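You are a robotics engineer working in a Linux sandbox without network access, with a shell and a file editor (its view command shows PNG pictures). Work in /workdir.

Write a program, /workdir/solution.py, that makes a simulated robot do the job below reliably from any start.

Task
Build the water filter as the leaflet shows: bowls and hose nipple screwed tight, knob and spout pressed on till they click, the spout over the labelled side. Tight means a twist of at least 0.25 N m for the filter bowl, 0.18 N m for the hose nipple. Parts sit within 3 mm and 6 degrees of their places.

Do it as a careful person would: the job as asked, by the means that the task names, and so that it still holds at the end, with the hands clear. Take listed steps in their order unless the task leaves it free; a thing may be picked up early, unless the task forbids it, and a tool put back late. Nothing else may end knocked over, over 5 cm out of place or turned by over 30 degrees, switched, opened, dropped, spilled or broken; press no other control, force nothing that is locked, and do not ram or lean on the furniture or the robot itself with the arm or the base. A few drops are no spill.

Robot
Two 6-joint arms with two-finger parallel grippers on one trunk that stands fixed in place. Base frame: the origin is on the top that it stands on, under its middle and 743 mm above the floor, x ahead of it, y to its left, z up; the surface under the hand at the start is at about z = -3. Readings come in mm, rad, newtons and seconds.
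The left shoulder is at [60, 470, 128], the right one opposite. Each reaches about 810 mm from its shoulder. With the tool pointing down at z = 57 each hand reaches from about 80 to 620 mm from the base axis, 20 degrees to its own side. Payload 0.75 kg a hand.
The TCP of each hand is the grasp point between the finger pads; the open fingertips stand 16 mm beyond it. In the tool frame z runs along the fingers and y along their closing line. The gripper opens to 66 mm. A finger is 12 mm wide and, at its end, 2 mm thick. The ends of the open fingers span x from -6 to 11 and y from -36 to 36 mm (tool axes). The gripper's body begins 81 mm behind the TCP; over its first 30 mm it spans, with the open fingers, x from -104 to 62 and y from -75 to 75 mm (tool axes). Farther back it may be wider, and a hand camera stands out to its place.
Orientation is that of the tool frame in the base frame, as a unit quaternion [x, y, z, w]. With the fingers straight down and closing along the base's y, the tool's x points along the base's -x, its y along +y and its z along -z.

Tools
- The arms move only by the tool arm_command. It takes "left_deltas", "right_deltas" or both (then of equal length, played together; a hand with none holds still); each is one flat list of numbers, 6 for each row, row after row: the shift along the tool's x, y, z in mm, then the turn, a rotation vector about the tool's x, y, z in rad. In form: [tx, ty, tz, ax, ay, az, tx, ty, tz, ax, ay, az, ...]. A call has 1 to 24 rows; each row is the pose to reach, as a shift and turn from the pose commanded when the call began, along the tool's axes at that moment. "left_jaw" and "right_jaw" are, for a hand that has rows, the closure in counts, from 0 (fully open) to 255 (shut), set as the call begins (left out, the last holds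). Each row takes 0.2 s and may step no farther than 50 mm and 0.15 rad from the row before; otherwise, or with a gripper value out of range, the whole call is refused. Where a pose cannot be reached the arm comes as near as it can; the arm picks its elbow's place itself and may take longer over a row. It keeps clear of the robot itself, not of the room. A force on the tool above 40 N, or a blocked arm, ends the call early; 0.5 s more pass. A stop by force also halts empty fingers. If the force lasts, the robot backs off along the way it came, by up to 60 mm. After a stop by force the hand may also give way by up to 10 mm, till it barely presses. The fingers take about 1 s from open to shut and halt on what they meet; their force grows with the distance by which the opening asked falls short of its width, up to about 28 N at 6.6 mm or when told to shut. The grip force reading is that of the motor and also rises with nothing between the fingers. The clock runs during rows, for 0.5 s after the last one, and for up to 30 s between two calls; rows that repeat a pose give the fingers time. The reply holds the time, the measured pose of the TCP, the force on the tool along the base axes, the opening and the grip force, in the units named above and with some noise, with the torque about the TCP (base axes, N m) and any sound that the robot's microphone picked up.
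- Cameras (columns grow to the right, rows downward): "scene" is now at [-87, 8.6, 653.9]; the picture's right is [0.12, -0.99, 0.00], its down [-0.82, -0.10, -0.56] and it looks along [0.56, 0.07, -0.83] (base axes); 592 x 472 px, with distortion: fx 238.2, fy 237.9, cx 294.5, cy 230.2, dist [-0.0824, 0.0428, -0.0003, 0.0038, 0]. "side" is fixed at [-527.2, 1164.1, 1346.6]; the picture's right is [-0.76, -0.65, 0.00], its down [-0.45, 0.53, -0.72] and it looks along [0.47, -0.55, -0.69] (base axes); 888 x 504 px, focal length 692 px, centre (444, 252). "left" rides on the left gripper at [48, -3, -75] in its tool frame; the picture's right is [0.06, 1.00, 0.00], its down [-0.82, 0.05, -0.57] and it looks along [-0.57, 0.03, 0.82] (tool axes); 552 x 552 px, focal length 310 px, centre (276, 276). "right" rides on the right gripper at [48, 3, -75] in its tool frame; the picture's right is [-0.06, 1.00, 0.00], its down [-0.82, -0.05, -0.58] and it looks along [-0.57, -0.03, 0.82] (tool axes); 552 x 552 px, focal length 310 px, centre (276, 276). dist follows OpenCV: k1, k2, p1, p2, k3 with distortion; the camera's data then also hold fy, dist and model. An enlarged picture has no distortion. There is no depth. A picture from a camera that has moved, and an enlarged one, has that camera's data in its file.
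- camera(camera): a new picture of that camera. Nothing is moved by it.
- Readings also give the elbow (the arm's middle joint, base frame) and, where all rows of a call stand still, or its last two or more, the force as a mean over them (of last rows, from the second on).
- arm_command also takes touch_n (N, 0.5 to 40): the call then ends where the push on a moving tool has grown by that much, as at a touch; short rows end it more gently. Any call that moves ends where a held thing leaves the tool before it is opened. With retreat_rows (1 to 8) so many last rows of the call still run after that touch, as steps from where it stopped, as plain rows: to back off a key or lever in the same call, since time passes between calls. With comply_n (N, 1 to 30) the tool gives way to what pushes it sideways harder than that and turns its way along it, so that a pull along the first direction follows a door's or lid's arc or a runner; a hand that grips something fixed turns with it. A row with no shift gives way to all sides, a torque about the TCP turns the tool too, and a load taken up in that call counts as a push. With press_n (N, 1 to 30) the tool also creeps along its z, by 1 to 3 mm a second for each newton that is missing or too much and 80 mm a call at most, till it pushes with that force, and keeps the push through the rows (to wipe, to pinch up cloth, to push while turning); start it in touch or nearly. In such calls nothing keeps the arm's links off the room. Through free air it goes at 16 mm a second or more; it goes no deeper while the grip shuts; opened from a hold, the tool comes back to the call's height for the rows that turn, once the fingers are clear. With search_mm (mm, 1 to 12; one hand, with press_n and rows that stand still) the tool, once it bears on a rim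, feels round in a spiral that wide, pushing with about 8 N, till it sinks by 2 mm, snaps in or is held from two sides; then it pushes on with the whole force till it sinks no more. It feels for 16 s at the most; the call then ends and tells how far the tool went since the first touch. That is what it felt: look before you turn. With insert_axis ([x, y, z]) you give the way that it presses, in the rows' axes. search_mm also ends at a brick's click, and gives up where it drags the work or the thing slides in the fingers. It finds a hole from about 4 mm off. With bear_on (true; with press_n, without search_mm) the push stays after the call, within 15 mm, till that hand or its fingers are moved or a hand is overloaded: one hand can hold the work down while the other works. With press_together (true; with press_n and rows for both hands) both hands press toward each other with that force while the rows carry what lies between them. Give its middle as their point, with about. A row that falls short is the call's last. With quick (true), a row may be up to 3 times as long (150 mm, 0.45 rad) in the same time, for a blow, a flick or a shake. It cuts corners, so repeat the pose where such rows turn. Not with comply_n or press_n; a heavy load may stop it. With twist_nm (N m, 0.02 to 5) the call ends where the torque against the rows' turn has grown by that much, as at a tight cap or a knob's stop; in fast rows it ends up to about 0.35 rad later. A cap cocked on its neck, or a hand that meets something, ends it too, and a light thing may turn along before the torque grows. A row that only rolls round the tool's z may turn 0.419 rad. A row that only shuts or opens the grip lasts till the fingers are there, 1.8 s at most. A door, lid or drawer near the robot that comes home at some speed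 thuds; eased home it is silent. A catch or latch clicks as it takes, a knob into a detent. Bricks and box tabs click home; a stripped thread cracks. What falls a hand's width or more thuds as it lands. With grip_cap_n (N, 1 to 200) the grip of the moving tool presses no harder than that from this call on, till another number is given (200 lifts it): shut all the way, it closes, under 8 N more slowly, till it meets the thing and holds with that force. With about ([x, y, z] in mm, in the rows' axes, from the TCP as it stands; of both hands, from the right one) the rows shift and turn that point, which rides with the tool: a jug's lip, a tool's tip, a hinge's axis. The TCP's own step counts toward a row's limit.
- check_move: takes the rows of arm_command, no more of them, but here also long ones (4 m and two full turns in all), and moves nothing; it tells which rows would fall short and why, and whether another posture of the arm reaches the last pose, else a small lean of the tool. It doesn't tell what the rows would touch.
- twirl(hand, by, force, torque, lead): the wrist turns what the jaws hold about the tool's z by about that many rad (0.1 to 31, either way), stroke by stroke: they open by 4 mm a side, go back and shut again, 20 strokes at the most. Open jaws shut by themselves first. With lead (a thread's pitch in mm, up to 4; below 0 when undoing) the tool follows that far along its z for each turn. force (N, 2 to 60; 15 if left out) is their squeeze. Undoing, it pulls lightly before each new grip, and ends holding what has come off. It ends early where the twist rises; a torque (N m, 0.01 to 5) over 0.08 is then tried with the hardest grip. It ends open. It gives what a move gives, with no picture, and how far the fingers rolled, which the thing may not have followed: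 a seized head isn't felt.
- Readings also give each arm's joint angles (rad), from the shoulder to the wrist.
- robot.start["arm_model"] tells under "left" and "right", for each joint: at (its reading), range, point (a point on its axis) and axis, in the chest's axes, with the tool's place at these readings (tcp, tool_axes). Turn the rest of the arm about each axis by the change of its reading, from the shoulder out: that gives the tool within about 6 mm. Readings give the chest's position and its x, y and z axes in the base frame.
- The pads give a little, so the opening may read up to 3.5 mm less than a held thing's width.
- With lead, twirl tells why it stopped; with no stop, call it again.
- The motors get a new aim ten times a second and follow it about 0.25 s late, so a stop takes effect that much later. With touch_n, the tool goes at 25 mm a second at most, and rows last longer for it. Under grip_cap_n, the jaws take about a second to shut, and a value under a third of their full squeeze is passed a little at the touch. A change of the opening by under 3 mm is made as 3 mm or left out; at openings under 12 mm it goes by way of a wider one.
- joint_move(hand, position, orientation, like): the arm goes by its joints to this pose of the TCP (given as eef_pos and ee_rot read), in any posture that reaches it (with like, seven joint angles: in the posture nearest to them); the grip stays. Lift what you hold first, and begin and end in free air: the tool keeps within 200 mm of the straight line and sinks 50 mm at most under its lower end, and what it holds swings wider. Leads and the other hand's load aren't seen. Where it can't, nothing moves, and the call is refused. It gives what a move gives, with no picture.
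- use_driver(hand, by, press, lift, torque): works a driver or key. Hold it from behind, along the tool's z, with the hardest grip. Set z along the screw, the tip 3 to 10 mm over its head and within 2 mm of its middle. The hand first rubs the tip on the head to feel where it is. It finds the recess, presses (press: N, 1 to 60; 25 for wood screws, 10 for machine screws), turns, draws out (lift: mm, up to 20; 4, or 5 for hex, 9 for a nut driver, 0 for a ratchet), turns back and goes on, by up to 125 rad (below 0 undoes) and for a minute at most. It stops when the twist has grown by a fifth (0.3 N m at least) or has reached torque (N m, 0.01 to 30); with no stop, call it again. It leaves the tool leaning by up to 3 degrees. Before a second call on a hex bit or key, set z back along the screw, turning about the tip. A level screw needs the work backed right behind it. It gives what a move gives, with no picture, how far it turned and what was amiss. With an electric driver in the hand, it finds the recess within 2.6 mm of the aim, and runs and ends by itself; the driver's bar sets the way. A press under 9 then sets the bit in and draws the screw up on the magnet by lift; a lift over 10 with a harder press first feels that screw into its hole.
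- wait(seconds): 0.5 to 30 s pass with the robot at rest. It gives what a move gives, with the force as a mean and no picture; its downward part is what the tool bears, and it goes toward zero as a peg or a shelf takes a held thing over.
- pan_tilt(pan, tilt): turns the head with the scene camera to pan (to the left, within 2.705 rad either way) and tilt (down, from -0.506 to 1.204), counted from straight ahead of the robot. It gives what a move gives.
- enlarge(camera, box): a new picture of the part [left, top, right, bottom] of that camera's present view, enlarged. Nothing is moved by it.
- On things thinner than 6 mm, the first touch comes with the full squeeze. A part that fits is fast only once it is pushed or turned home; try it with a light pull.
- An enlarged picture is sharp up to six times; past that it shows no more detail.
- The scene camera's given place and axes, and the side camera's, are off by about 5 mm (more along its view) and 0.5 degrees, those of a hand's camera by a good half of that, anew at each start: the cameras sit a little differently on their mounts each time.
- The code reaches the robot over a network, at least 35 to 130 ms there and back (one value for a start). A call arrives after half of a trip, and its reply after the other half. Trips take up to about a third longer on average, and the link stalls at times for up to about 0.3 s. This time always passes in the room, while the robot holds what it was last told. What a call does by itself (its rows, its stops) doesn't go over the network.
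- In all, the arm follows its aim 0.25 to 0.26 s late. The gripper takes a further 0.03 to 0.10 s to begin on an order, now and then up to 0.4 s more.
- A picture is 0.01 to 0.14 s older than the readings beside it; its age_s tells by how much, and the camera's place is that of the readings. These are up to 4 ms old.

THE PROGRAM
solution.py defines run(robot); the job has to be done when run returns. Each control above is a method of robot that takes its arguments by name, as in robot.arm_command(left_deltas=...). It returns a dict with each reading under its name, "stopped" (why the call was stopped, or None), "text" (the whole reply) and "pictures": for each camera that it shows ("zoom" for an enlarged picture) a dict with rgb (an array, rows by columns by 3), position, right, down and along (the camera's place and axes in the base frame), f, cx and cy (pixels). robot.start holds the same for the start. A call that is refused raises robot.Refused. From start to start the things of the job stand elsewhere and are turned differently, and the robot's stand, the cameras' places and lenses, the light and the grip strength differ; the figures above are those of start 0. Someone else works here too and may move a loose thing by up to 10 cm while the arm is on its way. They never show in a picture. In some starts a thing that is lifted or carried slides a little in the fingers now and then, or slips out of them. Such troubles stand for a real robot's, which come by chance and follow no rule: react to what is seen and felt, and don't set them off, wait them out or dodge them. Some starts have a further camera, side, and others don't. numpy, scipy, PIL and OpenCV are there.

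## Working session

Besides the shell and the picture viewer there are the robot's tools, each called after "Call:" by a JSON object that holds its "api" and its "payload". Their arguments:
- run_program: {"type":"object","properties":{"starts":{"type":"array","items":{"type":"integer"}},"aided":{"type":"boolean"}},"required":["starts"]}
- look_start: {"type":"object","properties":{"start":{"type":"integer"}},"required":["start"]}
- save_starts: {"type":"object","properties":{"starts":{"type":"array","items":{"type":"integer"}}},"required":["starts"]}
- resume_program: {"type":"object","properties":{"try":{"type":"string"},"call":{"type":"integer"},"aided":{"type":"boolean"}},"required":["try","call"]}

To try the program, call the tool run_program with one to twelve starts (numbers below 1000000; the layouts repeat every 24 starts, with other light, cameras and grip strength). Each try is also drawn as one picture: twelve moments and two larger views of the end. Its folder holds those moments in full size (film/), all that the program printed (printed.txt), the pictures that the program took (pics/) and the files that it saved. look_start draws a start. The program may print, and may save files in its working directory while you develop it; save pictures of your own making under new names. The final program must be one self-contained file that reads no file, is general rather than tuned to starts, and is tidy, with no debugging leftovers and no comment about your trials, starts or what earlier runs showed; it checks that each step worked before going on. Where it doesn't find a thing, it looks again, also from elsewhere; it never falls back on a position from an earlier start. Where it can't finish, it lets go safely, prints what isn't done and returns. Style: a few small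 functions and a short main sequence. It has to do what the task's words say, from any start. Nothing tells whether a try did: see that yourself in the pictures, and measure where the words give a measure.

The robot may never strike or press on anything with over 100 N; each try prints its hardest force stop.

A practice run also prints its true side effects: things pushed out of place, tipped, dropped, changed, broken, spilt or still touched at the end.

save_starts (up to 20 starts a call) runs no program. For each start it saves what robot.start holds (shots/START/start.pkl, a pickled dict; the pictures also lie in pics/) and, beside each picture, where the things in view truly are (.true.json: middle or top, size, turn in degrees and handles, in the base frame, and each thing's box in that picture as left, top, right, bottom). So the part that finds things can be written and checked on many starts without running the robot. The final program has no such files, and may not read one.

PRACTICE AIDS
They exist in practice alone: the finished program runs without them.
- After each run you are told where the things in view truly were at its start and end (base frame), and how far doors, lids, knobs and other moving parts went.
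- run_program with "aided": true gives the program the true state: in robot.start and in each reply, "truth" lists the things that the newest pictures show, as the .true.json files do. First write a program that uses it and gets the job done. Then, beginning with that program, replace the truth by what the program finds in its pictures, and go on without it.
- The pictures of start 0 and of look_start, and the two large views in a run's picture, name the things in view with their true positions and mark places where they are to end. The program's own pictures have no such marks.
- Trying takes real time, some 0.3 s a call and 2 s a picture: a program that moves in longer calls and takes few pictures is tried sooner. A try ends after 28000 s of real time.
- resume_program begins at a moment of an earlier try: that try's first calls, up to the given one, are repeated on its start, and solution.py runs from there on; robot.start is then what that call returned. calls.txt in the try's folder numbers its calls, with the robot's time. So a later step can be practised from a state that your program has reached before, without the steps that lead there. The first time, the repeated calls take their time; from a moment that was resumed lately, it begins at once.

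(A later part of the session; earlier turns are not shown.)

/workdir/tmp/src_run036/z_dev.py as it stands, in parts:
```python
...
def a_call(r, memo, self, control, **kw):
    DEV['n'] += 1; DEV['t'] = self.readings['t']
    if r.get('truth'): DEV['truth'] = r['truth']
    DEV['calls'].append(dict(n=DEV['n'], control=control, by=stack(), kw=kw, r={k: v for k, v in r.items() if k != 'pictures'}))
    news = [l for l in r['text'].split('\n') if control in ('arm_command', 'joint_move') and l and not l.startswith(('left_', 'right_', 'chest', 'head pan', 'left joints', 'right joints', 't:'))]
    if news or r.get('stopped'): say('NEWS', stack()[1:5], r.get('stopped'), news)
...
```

```bash
cd /workdir && for r in runs/037_*; do echo $r; grep -h "\] X \|TROUBLE\|NEWS" $r/log.txt | cut -c1-170; done
```

```text
runs/037_start145
[240 337s] X 1.2/4 (1.0/3) top 36N l0.00 0.2/0 (-0.3/1) flange 36N l0.00 0.2/0 (-0.4/1)
[314 426s] X 0.2/1 (0.1/0) top 35N l0.00 0.2/0 (0.2/1) flange 38N l0.00 0.2/0 (-0.5/1)
[388 510s] X 0.2/1 (0.2/0) flange 37N l0.00 0.2/0 (-0.1/1) top 35N l0.00 0.2/0 (-0.3/1)
runs/037_start146
[225 339s] NEWS ['push', 'press_home', 'press2', 'fasten'] stopped in row 1 (left hand): the force on the tool passed its limit at 40 N (the readings are from after the s
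[226 340s] NEWS ['follow', 'glide', 'back_off', 'press2'] None ['stops so far: 1, the hardest at 40 N']
[227 342s] NEWS ['follow', 'glide', 'back_off', 'press2'] None ['stops so far: 1, the hardest at 40 N']
[228 343s] NEWS ['follow', 'glide', 'back_off', 'press2'] None ['stops so far: 1, the hardest at 40 N']
[232 346s] NEWS ['follow', 'travel', 'go', 'approach'] None ['stops so far: 1, the hardest at 40 N']
[233 348s] NEWS ['follow', 'glide', 'press2', 'fasten'] None ['stops so far: 1, the hardest at 40 N']
[234 348s] NEWS ['follow', 'nudge', 'settle', 'press2'] None ['stops so far: 1, the hardest at 40 N']
[235 350s] NEWS ['follow', 'nudge', 'settle', 'press2'] None ['stops so far: 1, the hardest at 40 N']
[236 350s] NEWS ['follow', 'nudge', 'settle', 'press2'] None ['stops so far: 1, the hardest at 40 N']
[237 351s] NEWS ['follow', 'nudge', 'settle', 'press2'] None ['stops so far: 1, the hardest at 40 N']
[238 352s] NEWS ['follow', 'nudge', 'settle', 'press2'] None ['stops so far: 1, the hardest at 40 N']
[239 354s] NEWS ['follow', 'glide', 'press2', 'fasten'] None ['stops so far: 1, the hardest at 40 N']
[240 354s] NEWS ['push', 'press_home', 'press2', 'fasten'] None ['stops so far: 1, the hardest at 40 N']
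[241 355s] NEWS ['push', 'press_home', 'press2', 'fasten'] None ['stops so far: 1, the hardest at 40 N']
[242 356s] NEWS ['push', 'press_home', 'press2', 'fasten'] None ['stops so far: 1, the hardest at 40 N']
[243 357s] NEWS ['push', 'press_home', 'press2', 'fasten'] None ['stops so far: 1, the hardest at 40 N']
[244 358s] NEWS ['push', 'press_home', 'press2', 'fasten'] None ['stops so far: 1, the hardest at 40 N']
[245 358s] NEWS ['push', 'press_home', 'press2', 'fasten'] None ['stops so far: 1, the hardest at 40 N']
[246 359s] NEWS ['push', 'press_home', 'press2', 'fasten'] None ['stops so far: 1, the hardest at 40 N']
[247 360s] NEWS ['push', 'press_home', 'press2', 'fasten'] None ['stops so far: 1, the hardest at 40 N']
[248 361s] NEWS ['push', 'press_home', 'press2', 'fasten'] None ['stops so far: 1, the hardest at 40 N']
[249 361s] NEWS ['push', 'press_home', 'press2', 'fasten'] None ['stops so far: 1, the hardest at 40 N']
[250 362s] NEWS ['push', 'press_home', 'press2', 'fasten'] None ['stops so far: 1, the hardest at 40 N']
[251 363s] NEWS ['push', 'press_home', 'press2', 'fasten'] None ['stops so far: 1, the hardest at 40 N']
[252 364s] NEWS ['push', 'press_home', 'press2', 'fasten'] None ['stops so far: 1, the hardest at 40 N']
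[253 365s] NEWS ['follow', 'glide', 'back_off', 'press2'] None ['stops so far: 1, the hardest at 40 N']
[254 367s] NEWS ['follow', 'glide', 'back_off', 'press2'] None ['stops so far: 1, the hardest at 40 N']
[257 367s] X 0.3/1 (-0.9/1) flange 4N l0.00 0.3/0 (-0.6/1) top 37N l0.00 0.3/0 (-0.9/1)
[258 373s] NEWS ['follow', 'travel', 'go', 'park'] None ['stops so far: 1, the hardest at 40 N']
[259 374s] NEWS ['follow', 'travel', 'go', 'approach'] None ['stops so far: 1, the hardest at 40 N']
[260 377s] NEWS ['follow', 'travel', 'go', 'approach'] None ['stops so far: 1, the hardest at 40 N']
[262 380s] NEWS ['follow', 'glide', 'grasp', 'move'] None ['stops so far: 1, the hardest at 40 N']
[264 381s] NEWS ['follow', 'nudge', 'settle', 'grasp'] None ['stops so far: 1, the hardest at 40 N']
[265 382s] NEWS ['follow', 'glide', 'close_on', 'grasp'] None ['stops so far: 1, the hardest at 40 N']
[266 383s] NEWS ['follow', 'nudge', 'settle', 'close_on'] None ['stops so far: 1, the hardest at 40 N']
[267 384s] NEWS ['follow', 'nudge', 'settle', 'close_on'] None ['stops so far: 1, the hardest at 40 N']
[268 386s] NEWS ['grip', 'close_on', 'grasp', 'move'] None ['stops so far: 1, the hardest at 40 N']
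[270 388s] NEWS ['follow', 'glide', 'lift', 'move'] None ['stops so far: 1, the hardest at 40 N']
[271 391s] NEWS ['follow', 'travel', 'go', 'carry'] None ['stops so far: 1, the hardest at 40 N']
[272 394s] NEWS ['follow', 'travel', 'go', 'carry'] None ['stops so far: 1, the hardest at 40 N']
[276 397s] NEWS ['follow', 'glide', 'line_up', 'put'] None ['stops so far: 1, the hardest at 40 N']
[277 398s] NEWS ['follow', 'nudge', 'settle', 'line_up'] None ['stops so far: 1, the hardest at 40 N']
[278 399s] NEWS ['follow', 'nudge', 'settle', 'line_up'] None ['stops so far: 1, the hardest at 40 N']
[279 400s] NEWS ['follow', 'nudge', 'settle', 'line_up'] None ['stops so far: 1, the hardest at 40 N']
[280 401s] NEWS ['follow', 'nudge', 'settle', 'line_up'] None ['stops so far: 1, the hardest at 40 N']
[281 402s] NEWS ['follow', 'nudge', 'settle', 'line_up'] None ['stops so far: 1, the hardest at 40 N']
[282 403s] NEWS ['follow', 'nudge', 'settle', 'line_up'] None ['stops so far: 1, the hardest at 40 N']
[283 404s] NEWS ['follow', 'nudge', 'lower', 'insert'] None ['stops so far: 1, the hardest at 40 N']
[284 404s] NEWS ['follow', 'nudge', 'lower', 'insert'] None ['stops so far: 1, the hardest at 40 N']
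[285 406s] NEWS ['follow', 'nudge', 'lower', 'insert'] None ['stops so far: 1, the hardest at 40 N']
[286 406s] NEWS ['follow', 'nudge', 'lower', 'insert'] None ['stops so far: 1, the hardest at 40 N']
[287 407s] NEWS ['push', 'insert', 'put', 'move'] None ['stops so far: 1, the hardest at 40 N']
[288 408s] NEWS ['push', 'insert', 'put', 'move'] None ['stops so far: 1, the hardest at 40 N']
[289 409s] NEWS ['push', 'insert', 'put', 'move'] None ['stops so far: 1, the hardest at 40 N']
[290 410s] NEWS ['push', 'insert', 'put', 'move'] None ['stops so far: 1, the hardest at 40 N']
[291 410s] NEWS ['push', 'insert', 'put', 'move'] None ['stops so far: 1, the hardest at 40 N']
[292 411s] NEWS ['push', 'insert', 'put', 'move'] None ['stops so far: 1, the hardest at 40 N']
[293 412s] NEWS ['follow', 'let_go', 'bring', 'fit'] None ['stops so far: 1, the hardest at 40 N']
[294 413s] NEWS ['grip', 'let_go', 'bring', 'fit'] None ['stops so far: 1, the hardest at 40 N']
[295 415s] NEWS ['follow', 'glide', 'back_off', 'let_go'] None ['stops so far: 1, the hardest at 40 N']
[296 416s] NEWS ['follow', 'glide', 'back_off', 'let_go'] None ['stops so far: 1, the hardest at 40 N']
[300 419s] NEWS ['follow', 'travel', 'go', 'approach'] None ['stops so far: 1, the hardest at 40 N']
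[301 421s] NEWS ['follow', 'glide', 'press2', 'fasten'] None ['stops so far: 1, the hardest at 40 N']
[302 422s] NEWS ['follow', 'nudge', 'settle', 'press2'] None ['stops so far: 1, the hardest at 40 N']
[303 423s] NEWS ['follow', 'glide', 'press2', 'fasten'] None ['stops so far: 1, the hardest at 40 N']
[304 424s] NEWS ['push', 'press_home', 'press2', 'fasten'] None ['stops so far: 1, the hardest at 40 N']
[305 425s] NEWS ['push', 'press_home', 'press2', 'fasten'] None ['stops so far: 1, the hardest at 40 N']
[306 426s] NEWS ['push', 'press_home', 'press2', 'fasten'] None ['stops so far: 1, the hardest at 40 N']
[307 426s] NEWS ['push', 'press_home', 'press2', 'fasten'] None ['stops so far: 1, the hardest at 40 N']
[308 427s] NEWS ['push', 'press_home', 'press2', 'fasten'] None ['stops so far: 1, the hardest at 40 N']
[309 428s] NEWS ['push', 'press_home', 'press2', 'fasten'] None ['stops so far: 1, the hardest at 40 N']
[310 429s] NEWS ['push', 'press_home', 'press2', 'fasten'] None ['stops so far: 1, the hardest at 40 N']
[311 430s] NEWS ['push', 'press_home', 'press2', 'fasten'] None ['stops so far: 1, the hardest at 40 N']
[312 430s] NEWS ['push', 'press_home', 'press2', 'fasten'] None ['stops so far: 1, the hardest at 40 N']
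[313 431s] NEWS ['push', 'press_home', 'press2', 'fasten'] None ['stops so far: 1, the hardest at 40 N']
[314 432s] NEWS ['push', 'press_home', 'press2', 'fasten'] None ['stops so far: 1, the hardest at 40 N']
[315 433s] NEWS ['push', 'press_home', 'press2', 'fasten'] None ['stops so far: 1, the hardest at 40 N']
[316 434s] NEWS ['follow', 'glide', 'back_off', 'press2'] None ['stops so far: 1, the hardest at 40 N']
[317 436s] NEWS ['follow', 'glide', 'back_off', 'press2'] None ['stops so far: 1, the hardest at 40 N']
[321 438s] NEWS ['follow', 'travel', 'go', 'approach'] None ['stops so far: 1, the hardest at 40 N']
[322 440s] NEWS ['follow', 'glide', 'press2', 'fasten'] None ['stops so far: 1, the hardest at 40 N']
[323 441s] NEWS ['follow', 'nudge', 'settle', 'press2'] None ['stops so far: 1, the hardest at 40 N']
[324 442s] NEWS ['follow', 'nudge', 'settle', 'press2'] None ['stops so far: 1, the hardest at 40 N']
[325 443s] NEWS ['follow', 'nudge', 'settle', 'press2'] None ['stops so far: 1, the hardest at 40 N']
[326 445s] NEWS ['follow', 'glide', 'press2', 'fasten'] None ['stops so far: 1, the hardest at 40 N']
[327 446s] NEWS ['push', 'press_home', 'press2', 'fasten'] None ['stops so far: 1, the hardest at 40 N']
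[328 447s] NEWS ['push', 'press_home', 'press2', 'fasten'] None ['stops so far: 1, the hardest at 40 N']
[329 447s] NEWS ['push', 'press_home', 'press2', 'fasten'] None ['stops so far: 1, the hardest at 40 N']
[330 448s] NEWS ['push', 'press_home', 'press2', 'fasten'] None ['stops so far: 1, the hardest at 40 N']
[331 449s] NEWS ['push', 'press_home', 'press2', 'fasten'] None ['stops so far: 1, the hardest at 40 N']
[332 450s] NEWS ['push', 'press_home', 'press2', 'fasten'] None ['stops so far: 1, the hardest at 40 N']
[333 450s] NEWS ['push', 'press_home', 'press2', 'fasten'] None ['stops so far: 1, the hardest at 40 N']
[334 451s] NEWS ['push', 'press_home', 'press2', 'fasten'] None ['stops so far: 1, the hardest at 40 N']
[335 452s] NEWS ['push', 'press_home', 'press2', 'fasten'] None ['stops so far: 1, the hardest at 40 N']
[336 453s] NEWS ['push', 'press_home', 'press2', 'fasten'] None ['stops so far: 1, the hardest at 40 N']
[337 454s] NEWS ['push', 'press_home', 'press2', 'fasten'] None ['stops so far: 1, the hardest at 40 N']
[338 454s] NEWS ['push', 'press_home', 'press2', 'fasten'] stopped in row 1 (right hand): the force on the tool passed its limit at 40 N (the readings are from after the 
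[339 455s] NEWS ['follow', 'glide', 'back_off', 'press2'] None ['stops so far: 2, the hardest at 40 N']
[340 457s] NEWS ['follow', 'glide', 'back_off', 'press2'] None ['stops so far: 2, the hardest at 40 N']
[341 458s] NEWS ['follow', 'glide', 'back_off', 'press2'] None ['stops so far: 2, the hardest at 40 N']
[344 458s] X 0.3/2 (0.1/2) top 36N l0.00 0.3/0 (-0.5/1) flange 3N l0.00 0.3/0 (-0.6/0)
[345 463s] NEWS ['follow', 'travel', 'go', 'approach'] None ['stops so far: 2, the hardest at 40 N']
[347 466s] NEWS ['follow', 'glide', 'grasp', 'move'] None ['stops so far: 2, the hardest at 40 N']
[349 468s] NEWS ['follow', 'glide', 'close_on', 'grasp'] None ['stops so far: 2, the hardest at 40 N']
[350 468s] NEWS ['follow', 'nudge', 'settle', 'close_on'] None ['stops so far: 2, the hardest at 40 N']
[351 470s] NEWS ['grip', 'close_on', 'grasp', 'move'] None ['stops so far: 2, the hardest at 40 N']
[353 472s] NEWS ['follow', 'glide', 'lift', 'move'] None ['stops so far: 2, the hardest at 40 N']
[354 475s] NEWS ['follow', 'travel', 'go', 'carry'] None ['stops so far: 2, the hardest at 40 N']
[358 478s] NEWS ['follow', 'glide', 'line_up', 'put'] None ['stops so far: 2, the hardest at 40 N']
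[359 479s] NEWS ['follow', 'nudge', 'settle', 'line_up'] None ['stops so far: 2, the hardest at 40 N']
[360 480s] NEWS ['follow', 'nudge', 'settle', 'line_up'] None ['stops so far: 2, the hardest at 40 N']
[361 481s] NEWS ['follow', 'nudge', 'lower', 'insert'] None ['stops so far: 2, the hardest at 40 N']
[362 482s] NEWS ['follow', 'nudge', 'lower', 'insert'] None ['stops so far: 2, the hardest at 40 N']
[363 483s] NEWS ['follow', 'nudge', 'lower', 'insert'] None ['stops so far: 2, the hardest at 40 N']
[364 484s] NEWS ['follow', 'nudge', 'lower', 'insert'] None ['stops so far: 2, the hardest at 40 N']
[365 485s] NEWS ['follow', 'nudge', 'lower', 'insert'] None ['stops so far: 2, the hardest at 40 N']
[366 486s] NEWS ['push', 'insert', 'put', 'move'] None ['stops so far: 2, the hardest at 40 N']
[367 487s] NEWS ['push', 'insert', 'put', 'move'] None ['stops so far: 2, the hardest at 40 N']
[368 488s] NEWS ['follow', 'let_go', 'bring', 'fit'] None ['stops so far: 2, the hardest at 40 N']
[369 489s] NEWS ['grip', 'let_go', 'bring', 'fit'] None ['stops so far: 2, the hardest at 40 N']
[370 490s] NEWS ['follow', 'glide', 'back_off', 'let_go'] None ['stops so far: 2, the hardest at 40 N']
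[371 492s] NEWS ['follow', 'glide', 'back_off', 'let_go'] None ['stops so far: 2, the hardest at 40 N']
[375 494s] NEWS ['follow', 'travel', 'go', 'approach'] None ['stops so far: 2, the hardest at 40 N']
[376 496s] NEWS ['follow', 'glide', 'press2', 'fasten'] None ['stops so far: 2, the hardest at 40 N']
[377 497s] NEWS ['follow', 'nudge', 'settle', 'press2'] None ['stops so far: 2, the hardest at 40 N']
[378 498s] NEWS ['follow', 'nudge', 'settle', 'press2'] None ['stops so far: 2, the hardest at 40 N']
[379 499s] NEWS ['follow', 'nudge', 'settle', 'press2'] None ['stops so far: 2, the hardest at 40 N']
[380 501s] NEWS ['follow', 'glide', 'press2', 'fasten'] None ['stops so far: 2, the hardest at 40 N']
[381 502s] NEWS ['push', 'press_home', 'press2', 'fasten'] None ['stops so far: 2, the hardest at 40 N']
[382 502s] NEWS ['push', 'press_home', 'press2', 'fasten'] None ['stops so far: 2, the hardest at 40 N']
[383 503s] NEWS ['push', 'press_home', 'press2', 'fasten'] None ['stops so far: 2, the hardest at 40 N']
[384 504s] NEWS ['push', 'press_home', 'press2', 'fasten'] None ['stops so far: 2, the hardest at 40 N']
[385 505s] NEWS ['push', 'press_home', 'press2', 'fasten'] None ['stops so far: 2, the hardest at 40 N']
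[386 506s] NEWS ['push', 'press_home', 'press2', 'fasten'] None ['stops so far: 2, the hardest at 40 N']
[387 506s] NEWS ['push', 'press_home', 'press2', 'fasten'] None ['stops so far: 2, the hardest at 40 N']
[388 507s] NEWS ['push', 'press_home', 'press2', 'fasten'] None ['stops so far: 2, the hardest at 40 N']
[389 508s] NEWS ['push', 'press_home', 'press2', 'fasten'] None ['stops so far: 2, the hardest at 40 N']
[390 509s] NEWS ['push', 'press_home', 'press2', 'fasten'] None ['stops so far: 2, the hardest at 40 N']
[391 510s] NEWS ['push', 'press_home', 'press2', 'fasten'] None ['stops so far: 2, the hardest at 40 N']
[392 510s] NEWS ['push', 'press_home', 'press2', 'fasten'] None ['stops so far: 2, the hardest at 40 N']
[393 512s] NEWS ['push', 'press_home', 'press2', 'fasten'] stopped in row 1 (right hand): the force on the tool passed its limit at 40 N (the readings are from after the 
[394 512s] NEWS ['follow', 'glide', 'back_off', 'press2'] None ['stops so far: 3, the hardest at 40 N']
< truncated lines 148-374 >
..., 'press2'] None ['stops so far: 1, the hardest at 40 N']
[225 326s] NEWS ['follow', 'nudge', 'settle', 'press2'] None ['stops so far: 1, the hardest at 40 N']
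[226 327s] NEWS ['follow', 'glide', 'press2', 'fasten'] None ['stops so far: 1, the hardest at 40 N']
[227 328s] NEWS ['push', 'press_home', 'press2', 'fasten'] None ['stops so far: 1, the hardest at 40 N']
[228 328s] NEWS ['push', 'press_home', 'press2', 'fasten'] None ['stops so far: 1, the hardest at 40 N']
[229 329s] NEWS ['push', 'press_home', 'press2', 'fasten'] None ['stops so far: 1, the hardest at 40 N']
[230 330s] NEWS ['push', 'press_home', 'press2', 'fasten'] None ['stops so far: 1, the hardest at 40 N']
[231 331s] NEWS ['push', 'press_home', 'press2', 'fasten'] None ['stops so far: 1, the hardest at 40 N']
[232 331s] NEWS ['push', 'press_home', 'press2', 'fasten'] None ['stops so far: 1, the hardest at 40 N']
[233 332s] NEWS ['push', 'press_home', 'press2', 'fasten'] None ['stops so far: 1, the hardest at 40 N']
[234 333s] NEWS ['push', 'press_home', 'press2', 'fasten'] None ['stops so far: 1, the hardest at 40 N']
[235 334s] NEWS ['push', 'press_home', 'press2', 'fasten'] None ['stops so far: 1, the hardest at 40 N']
[236 334s] NEWS ['push', 'press_home', 'press2', 'fasten'] None ['stops so far: 1, the hardest at 40 N']
[237 335s] NEWS ['push', 'press_home', 'press2', 'fasten'] None ['stops so far: 1, the hardest at 40 N']
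[238 337s] NEWS ['follow', 'glide', 'back_off', 'press2'] None ['stops so far: 1, the hardest at 40 N']
[239 338s] NEWS ['follow', 'glide', 'back_off', 'press2'] None ['stops so far: 1, the hardest at 40 N']
[242 338s] X 0.9/1 (1.3/1) flange 3N l0.00 -0.1/0 (-0.2/1) top 36N l0.00 -0.1/0 (-0.3/1)
[243 344s] NEWS ['follow', 'travel', 'go', 'approach'] None ['stops so far: 1, the hardest at 40 N']
[245 346s] NEWS ['follow', 'glide', 'grasp', 'move'] None ['stops so far: 1, the hardest at 40 N']
[247 348s] NEWS ['follow', 'glide', 'close_on', 'grasp'] None ['stops so far: 1, the hardest at 40 N']
[248 349s] NEWS ['follow', 'nudge', 'settle', 'close_on'] None ['stops so far: 1, the hardest at 40 N']
[249 350s] NEWS ['grip', 'close_on', 'grasp', 'move'] None ['stops so far: 1, the hardest at 40 N']
[251 352s] NEWS ['follow', 'glide', 'lift', 'move'] None ['stops so far: 1, the hardest at 40 N']
[252 356s] NEWS ['follow', 'travel', 'go', 'carry'] None ['stops so far: 1, the hardest at 40 N']
[256 359s] NEWS ['follow', 'glide', 'line_up', 'put'] None ['stops so far: 1, the hardest at 40 N']
[257 360s] NEWS ['follow', 'nudge', 'settle', 'line_up'] None ['stops so far: 1, the hardest at 40 N']
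[258 361s] NEWS ['follow', 'nudge', 'settle', 'line_up'] None ['stops so far: 1, the hardest at 40 N']
[259 362s] NEWS ['follow', 'nudge', 'settle', 'line_up'] None ['stops so far: 1, the hardest at 40 N']
[260 363s] NEWS ['follow', 'nudge', 'settle', 'line_up'] None ['stops so far: 1, the hardest at 40 N']
[261 364s] NEWS ['follow', 'nudge', 'settle', 'line_up'] None ['stops so far: 1, the hardest at 40 N']
[262 365s] NEWS ['follow', 'nudge', 'lower', 'insert'] None ['stops so far: 1, the hardest at 40 N']
[263 366s] NEWS ['follow', 'nudge', 'lower', 'insert'] None ['stops so far: 1, the hardest at 40 N']
[264 366s] NEWS ['follow', 'nudge', 'lower', 'insert'] None ['stops so far: 1, the hardest at 40 N']
[265 367s] NEWS ['follow', 'nudge', 'lower', 'insert'] None ['stops so far: 1, the hardest at 40 N']
[266 368s] NEWS ['push', 'insert', 'put', 'move'] None ['stops so far: 1, the hardest at 40 N']
[267 369s] NEWS ['push', 'insert', 'put', 'move'] None ['stops so far: 1, the hardest at 40 N']
[268 370s] NEWS ['push', 'insert', 'put', 'move'] None ['stops so far: 1, the hardest at 40 N']
[269 370s] NEWS ['push', 'insert', 'put', 'move'] None ['stops so far: 1, the hardest at 40 N']
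[270 371s] NEWS ['push', 'insert', 'put', 'move'] None ['stops so far: 1, the hardest at 40 N']
[271 372s] NEWS ['follow', 'let_go', 'bring', 'fit'] None ['stops so far: 1, the hardest at 40 N']
[272 374s] NEWS ['grip', 'let_go', 'bring', 'fit'] None ['stops so far: 1, the hardest at 40 N']
[273 375s] NEWS ['follow', 'glide', 'back_off', 'let_go'] None ['stops so far: 1, the hardest at 40 N']
[274 376s] NEWS ['follow', 'glide', 'back_off', 'let_go'] None ['stops so far: 1, the hardest at 40 N']
[278 380s] NEWS ['follow', 'travel', 'go', 'approach'] None ['stops so far: 1, the hardest at 40 N']
[279 382s] NEWS ['follow', 'glide', 'press2', 'fasten'] None ['stops so far: 1, the hardest at 40 N']
[280 383s] NEWS ['follow', 'nudge', 'settle', 'press2'] None ['stops so far: 1, the hardest at 40 N']
[281 384s] NEWS ['follow', 'glide', 'press2', 'fasten'] None ['stops so far: 1, the hardest at 40 N']
[282 385s] NEWS ['push', 'press_home', 'press2', 'fasten'] None ['stops so far: 1, the hardest at 40 N']
[283 386s] NEWS ['push', 'press_home', 'press2', 'fasten'] None ['stops so far: 1, the hardest at 40 N']
[284 386s] NEWS ['push', 'press_home', 'press2', 'fasten'] None ['stops so far: 1, the hardest at 40 N']
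[285 387s] NEWS ['push', 'press_home', 'press2', 'fasten'] None ['stops so far: 1, the hardest at 40 N']
[286 388s] NEWS ['push', 'press_home', 'press2', 'fasten'] None ['stops so far: 1, the hardest at 40 N']
[287 389s] NEWS ['push', 'press_home', 'press2', 'fasten'] None ['stops so far: 1, the hardest at 40 N']
[288 389s] NEWS ['push', 'press_home', 'press2', 'fasten'] None ['stops so far: 1, the hardest at 40 N']
[289 390s] NEWS ['push', 'press_home', 'press2', 'fasten'] None ['stops so far: 1, the hardest at 40 N']
[290 391s] NEWS ['push', 'press_home', 'press2', 'fasten'] None ['stops so far: 1, the hardest at 40 N']
[291 392s] NEWS ['push', 'press_home', 'press2', 'fasten'] None ['stops so far: 1, the hardest at 40 N']
[292 392s] NEWS ['push', 'press_home', 'press2', 'fasten'] None ['stops so far: 1, the hardest at 40 N']
[293 393s] NEWS ['push', 'press_home', 'press2', 'fasten'] None ['stops so far: 1, the hardest at 40 N']
[294 394s] NEWS ['push', 'press_home', 'press2', 'fasten'] None ['stops so far: 1, the hardest at 40 N']
[295 395s] NEWS ['push', 'press_home', 'press2', 'fasten'] stopped in row 1 (left hand): the force on the tool passed its limit at 40 N (the readings are from after the s
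[296 396s] NEWS ['follow', 'glide', 'back_off', 'press2'] None ['stops so far: 2, the hardest at 40 N']
[297 397s] NEWS ['follow', 'glide', 'back_off', 'press2'] None ['stops so far: 2, the hardest at 40 N']
[298 398s] NEWS ['follow', 'glide', 'back_off', 'press2'] None ['stops so far: 2, the hardest at 40 N']
[302 401s] NEWS ['follow', 'travel', 'go', 'approach'] None ['stops so far: 2, the hardest at 40 N']
[303 403s] NEWS ['follow', 'glide', 'press2', 'fasten'] None ['stops so far: 2, the hardest at 40 N']
[304 404s] NEWS ['follow', 'nudge', 'settle', 'press2'] None ['stops so far: 2, the hardest at 40 N']
[305 406s] NEWS ['follow', 'glide', 'press2', 'fasten'] None ['stops so far: 2, the hardest at 40 N']
[306 407s] NEWS ['push', 'press_home', 'press2', 'fasten'] None ['stops so far: 2, the hardest at 40 N']
[307 407s] NEWS ['push', 'press_home', 'press2', 'fasten'] None ['stops so far: 2, the hardest at 40 N']
[308 408s] NEWS ['push', 'press_home', 'press2', 'fasten'] None ['stops so far: 2, the hardest at 40 N']
[309 409s] NEWS ['push', 'press_home', 'press2', 'fasten'] None ['stops so far: 2, the hardest at 40 N']
[310 410s] NEWS ['push', 'press_home', 'press2', 'fasten'] None ['stops so far: 2, the hardest at 40 N']
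[311 410s] NEWS ['push', 'press_home', 'press2', 'fasten'] None ['stops so far: 2, the hardest at 40 N']
[312 411s] NEWS ['push', 'press_home', 'press2', 'fasten'] None ['stops so far: 2, the hardest at 40 N']
[313 412s] NEWS ['push', 'press_home', 'press2', 'fasten'] None ['stops so far: 2, the hardest at 40 N']
[314 413s] NEWS ['push', 'press_home', 'press2', 'fasten'] None ['stops so far: 2, the hardest at 40 N']
[315 413s] NEWS ['push', 'press_home', 'press2', 'fasten'] None ['stops so far: 2, the hardest at 40 N']
[316 414s] NEWS ['push', 'press_home', 'press2', 'fasten'] None ['stops so far: 2, the hardest at 40 N']
[317 415s] NEWS ['push', 'press_home', 'press2', 'fasten'] None ['stops so far: 2, the hardest at 40 N']
[318 416s] NEWS ['push', 'press_home', 'press2', 'fasten'] None ['stops so far: 2, the hardest at 40 N']
[319 417s] NEWS ['follow', 'glide', 'back_off', 'press2'] None ['stops so far: 2, the hardest at 40 N']
[320 419s] NEWS ['follow', 'glide', 'back_off', 'press2'] None ['stops so far: 2, the hardest at 40 N']
[323 419s] X 0.9/3 (1.0/2) top 5N l0.00 -0.1/0 (0.2/1) flange 36N l0.00 -0.1/0 (0.1/0)
[324 424s] NEWS ['follow', 'travel', 'go', 'park'] None ['stops so far: 2, the hardest at 40 N']
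[325 425s] NEWS ['follow', 'travel', 'go', 'approach'] None ['stops so far: 2, the hardest at 40 N']
[326 428s] NEWS ['follow', 'travel', 'go', 'approach'] None ['stops so far: 2, the hardest at 40 N']
[328 430s] NEWS ['follow', 'glide', 'grasp', 'move'] None ['stops so far: 2, the hardest at 40 N']
[330 432s] NEWS ['follow', 'nudge', 'settle', 'grasp'] None ['stops so far: 2, the hardest at 40 N']
[331 433s] NEWS ['follow', 'nudge', 'settle', 'grasp'] None ['stops so far: 2, the hardest at 40 N']
[332 434s] NEWS ['follow', 'glide', 'close_on', 'grasp'] None ['stops so far: 2, the hardest at 40 N']
[333 435s] NEWS ['follow', 'nudge', 'settle', 'close_on'] None ['stops so far: 2, the hardest at 40 N']
[334 436s] NEWS ['grip', 'close_on', 'grasp', 'move'] None ['stops so far: 2, the hardest at 40 N']
[336 439s] NEWS ['follow', 'glide', 'lift', 'move'] None ['stops so far: 2, the hardest at 40 N']
[337 442s] NEWS ['follow', 'travel', 'go', 'carry'] None ['stops so far: 2, the hardest at 40 N']
[341 445s] NEWS ['follow', 'glide', 'line_up', 'put'] None ['stops so far: 2, the hardest at 40 N']
[342 446s] NEWS ['follow', 'nudge', 'settle', 'line_up'] None ['stops so far: 2, the hardest at 40 N']
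[343 447s] NEWS ['follow', 'nudge', 'settle', 'line_up'] None ['stops so far: 2, the hardest at 40 N']
[344 448s] NEWS ['follow', 'nudge', 'settle', 'line_up'] None ['stops so far: 2, the hardest at 40 N']
[345 449s] NEWS ['follow', 'nudge', 'settle', 'line_up'] None ['stops so far: 2, the hardest at 40 N']
[346 450s] NEWS ['follow', 'nudge', 'lower', 'insert'] None ['stops so far: 2, the hardest at 40 N']
[347 451s] NEWS ['follow', 'nudge', 'lower', 'insert'] None ['stops so far: 2, the hardest at 40 N']
[348 452s] NEWS ['follow', 'nudge', 'lower', 'insert'] None ['stops so far: 2, the hardest at 40 N']
[349 453s] NEWS ['follow', 'nudge', 'lower', 'insert'] None ['stops so far: 2, the hardest at 40 N']
[350 454s] NEWS ['follow', 'nudge', 'lower', 'insert'] None ['stops so far: 2, the hardest at 40 N']
[351 454s] NEWS ['push', 'insert', 'put', 'move'] None ['stops so far: 2, the hardest at 40 N']
[352 455s] NEWS ['push', 'insert', 'put', 'move'] None ['stops so far: 2, the hardest at 40 N']
[353 456s] NEWS ['follow', 'let_go', 'bring', 'fit'] None ['stops so far: 2, the hardest at 40 N']
[354 457s] NEWS ['grip', 'let_go', 'bring', 'fit'] None ['stops so far: 2, the hardest at 40 N']
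[355 459s] NEWS ['follow', 'glide', 'back_off', 'let_go'] None ['stops so far: 2, the hardest at 40 N']
[356 460s] NEWS ['follow', 'glide', 'back_off', 'let_go'] None ['stops so far: 2, the hardest at 40 N']
[360 466s] NEWS ['follow', 'travel', 'go', 'park'] None ['stops so far: 2, the hardest at 40 N']
[361 469s] NEWS ['follow', 'travel', 'go', 'approach'] None ['stops so far: 2, the hardest at 40 N']
[362 471s] NEWS ['follow', 'glide', 'press2', 'fasten'] None ['stops so far: 2, the hardest at 40 N']
[363 472s] NEWS ['follow', 'nudge', 'settle', 'press2'] None ['stops so far: 2, the hardest at 40 N']
[364 473s] NEWS ['follow', 'nudge', 'settle', 'press2'] None ['stops so far: 2, the hardest at 40 N']
[365 474s] NEWS ['follow', 'glide', 'press2', 'fasten'] None ['stops so far: 2, the hardest at 40 N']
[366 475s] NEWS ['push', 'press_home', 'press2', 'fasten'] None ['stops so far: 2, the hardest at 40 N']
[367 476s] NEWS ['push', 'press_home', 'press2', 'fasten'] None ['stops so far: 2, the hardest at 40 N']
[368 476s] NEWS ['push', 'press_home', 'press2', 'fasten'] None ['stops so far: 2, the hardest at 40 N']
[369 477s] NEWS ['push', 'press_home', 'press2', 'fasten'] None ['stops so far: 2, the hardest at 40 N']
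[370 478s] NEWS ['push', 'press_home', 'press2', 'fasten'] None ['stops so far: 2, the hardest at 40 N']
[371 479s] NEWS ['push', 'press_home', 'press2', 'fasten'] None ['stops so far: 2, the hardest at 40 N']
[372 479s] NEWS ['push', 'press_home', 'press2', 'fasten'] None ['stops so far: 2, the hardest at 40 N']
[373 480s] NEWS ['push', 'press_home', 'press2', 'fasten'] None ['stops so far: 2, the hardest at 40 N']
[374 481s] NEWS ['push', 'press_home', 'press2', 'fasten'] None ['stops so far: 2, the hardest at 40 N']
[375 483s] NEWS ['follow', 'glide', 'back_off', 'press2'] None ['stops so far: 2, the hardest at 40 N']
[376 484s] NEWS ['follow', 'glide', 'back_off', 'press2'] None ['stops so far: 2, the hardest at 40 N']
[380 487s] NEWS ['follow', 'travel', 'go', 'approach'] None ['stops so far: 2, the hardest at 40 N']
[381 488s] NEWS ['follow', 'glide', 'press2', 'fasten'] None ['stops so far: 2, the hardest at 40 N']
[382 489s] NEWS ['follow', 'nudge', 'settle', 'press2'] None ['stops so far: 2, the hardest at 40 N']
[383 491s] NEWS ['follow', 'glide', 'press2', 'fasten'] None ['stops so far: 2, the hardest at 40 N']
[384 492s] NEWS ['push', 'press_home', 'press2', 'fasten'] None ['stops so far: 2, the hardest at 40 N']
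[385 493s] NEWS ['push', 'press_home', 'press2', 'fasten'] None ['stops so far: 2, the hardest at 40 N']
[386 493s] NEWS ['push', 'press_home', 'press2', 'fasten'] None ['stops so far: 2, the hardest at 40 N']
[387 494s] NEWS ['push', 'press_home', 'press2', 'fasten'] None ['stops so far: 2, the hardest at 40 N']
[388 495s] NEWS ['push', 'press_home', 'press2', 'fasten'] None ['stops so far: 2, the hardest at 40 N']
[389 496s] NEWS ['push', 'press_home', 'press2', 'fasten'] None ['stops so far: 2, the hardest at 40 N']
[390 496s] NEWS ['push', 'press_home', 'press2', 'fasten'] None ['stops so far: 2, the hardest at 40 N']
[391 497s] NEWS ['push', 'press_home', 'press2', 'fasten'] None ['stops so far: 2, the hardest at 40 N']
[392 498s] NEWS ['push', 'press_home', 'press2', 'fasten'] None ['stops so far: 2, the hardest at 40 N']
[393 500s] NEWS ['follow', 'glide', 'back_off', 'press2'] None ['stops so far: 2, the hardest at 40 N']
[394 501s] NEWS ['follow', 'glide', 'back_off', 'press2'] None ['stops so far: 2, the hardest at 40 N']
[397 501s] X -0.1/1 (0.5/0) top 37N l0.00 -0.1/0 (-0.3/1) flange 36N l0.00 -0.1/0 (-0.4/2)
[398 504s] NEWS ['grip', 'clear_hands', 'persist', 'run'] None ['stops so far: 2, the hardest at 40 N']
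[399 507s] NEWS ['follow', 'travel', 'go', 'park'] None ['stops so far: 2, the hardest at 40 N']
```

```bash
cd /workdir && sed -i "s/'right joints', 't:'))/'right joints', 't:', 'stops so far'))/" src/z_dev.py; grep -h "\] X " runs/037_*/log.txt | cut -d' ' -f4-9
```

```text
1.2/4 (1.0/3) top 36N l0.00 0.2/0
0.2/1 (0.1/0) top 35N l0.00 0.2/0
0.2/1 (0.2/0) flange 37N l0.00 0.2/0
0.3/1 (-0.9/1) flange 4N l0.00 0.3/0
0.3/2 (0.1/2) top 36N l0.00 0.3/0
2.3/2 (2.2/1) flange 4N l0.00 0.3/0
2.0/2 (1.6/1) flange 37N l0.00 -0.0/0
-0.0/1 (0.3/1) flange 4N l0.00 -0.0/0
-0.0/1 (-0.3/1) flange 37N l0.00 -0.0/0
1.0/2 (0.4/2) top 39N l0.00 0.0/0
2.0/1 (0.9/0) flange 4N l0.00 0.0/0
0.0/0 (-0.1/0) top 38N l0.00 0.0/0
0.3/1 (-0.2/0) top 36N l0.00 0.3/0
0.3/1 (-1.1/1) top 37N l0.00 0.3/0
0.3/1 (0.1/1) flange 35N l0.00 0.3/0
0.8/1 (0.3/1) flange 40N l0.00 -0.2/0
1.8/2 (1.4/1) top 35N l0.00 -0.2/0
-0.2/1 (0.1/2) top 37N l0.00 -0.2/0
0.9/1 (1.3/1) flange 3N l0.00 -0.1/0
0.9/3 (1.0/2) top 5N l0.00 -0.1/0
-0.1/1 (0.5/0) top 37N l0.00 -0.1/0
```

```bash
cd /workdir && ls src dev && wc -l src/*.py
```

```text
dev:
ba1.py
ba2.py
ba3.py
ba4.py
ba5.py
ba6.py
base.py
body.py
calls.py
cmp.py
drops.py
e1.py
e2.py
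e3.py
e4.py
e5.py
e6.py
e7.py
e8.py
fitprof.py
fitspout.py
freez.py
grasps.py
k0.py
kin1.py
lag.py
lag2.py
lag3.py
lag4.py
lib.py
lint.py
m0.py
mk_yaw.py
presses.py
prof.py
resume.py
servo.py
show.py
shows.py
sp.py
spoutyaw.py
t_fallen.py
t_half.py
t_hold.py
t_kin.py
t_leaf.py
t_plan.py
t_plug.py
t_probe.py
t_riser.py
t_slip.py
t_states.py
t_survey.py
t_topple.py
t_yaw.py
t_yaw2.py
t_yaw3.py
tools.py
tr.py
twists.py
x0.py

src:
a_core.py
b_see.py
c_parts.py
d_move.py
e_world.py
f_handle.py
g_job.py
x_cal.py
x_plug.py
x_probe.py
x_swivel.py
x_tiles.py
x_twist.py
x_twist2.py
x_yaw.py
z_dev.py
z_drop.py
z_topple.py
   136 src/a_core.py
   308 src/b_see.py
    86 src/c_parts.py
   360 src/d_move.py
   435 src/e_world.py
   323 src/f_handle.py
   299 src/g_job.py
    14 src/x_cal.py
    29 src/x_plug.py
    26 src/x_probe.py
    13 src/x_swivel.py
    18 src/x_tiles.py
    33 src/x_twist.py
    20 src/x_twist2.py
    13 src/x_yaw.py
    95 src/z_dev.py
    20 src/z_drop.py
    21 src/z_topple.py
  2249 total
```

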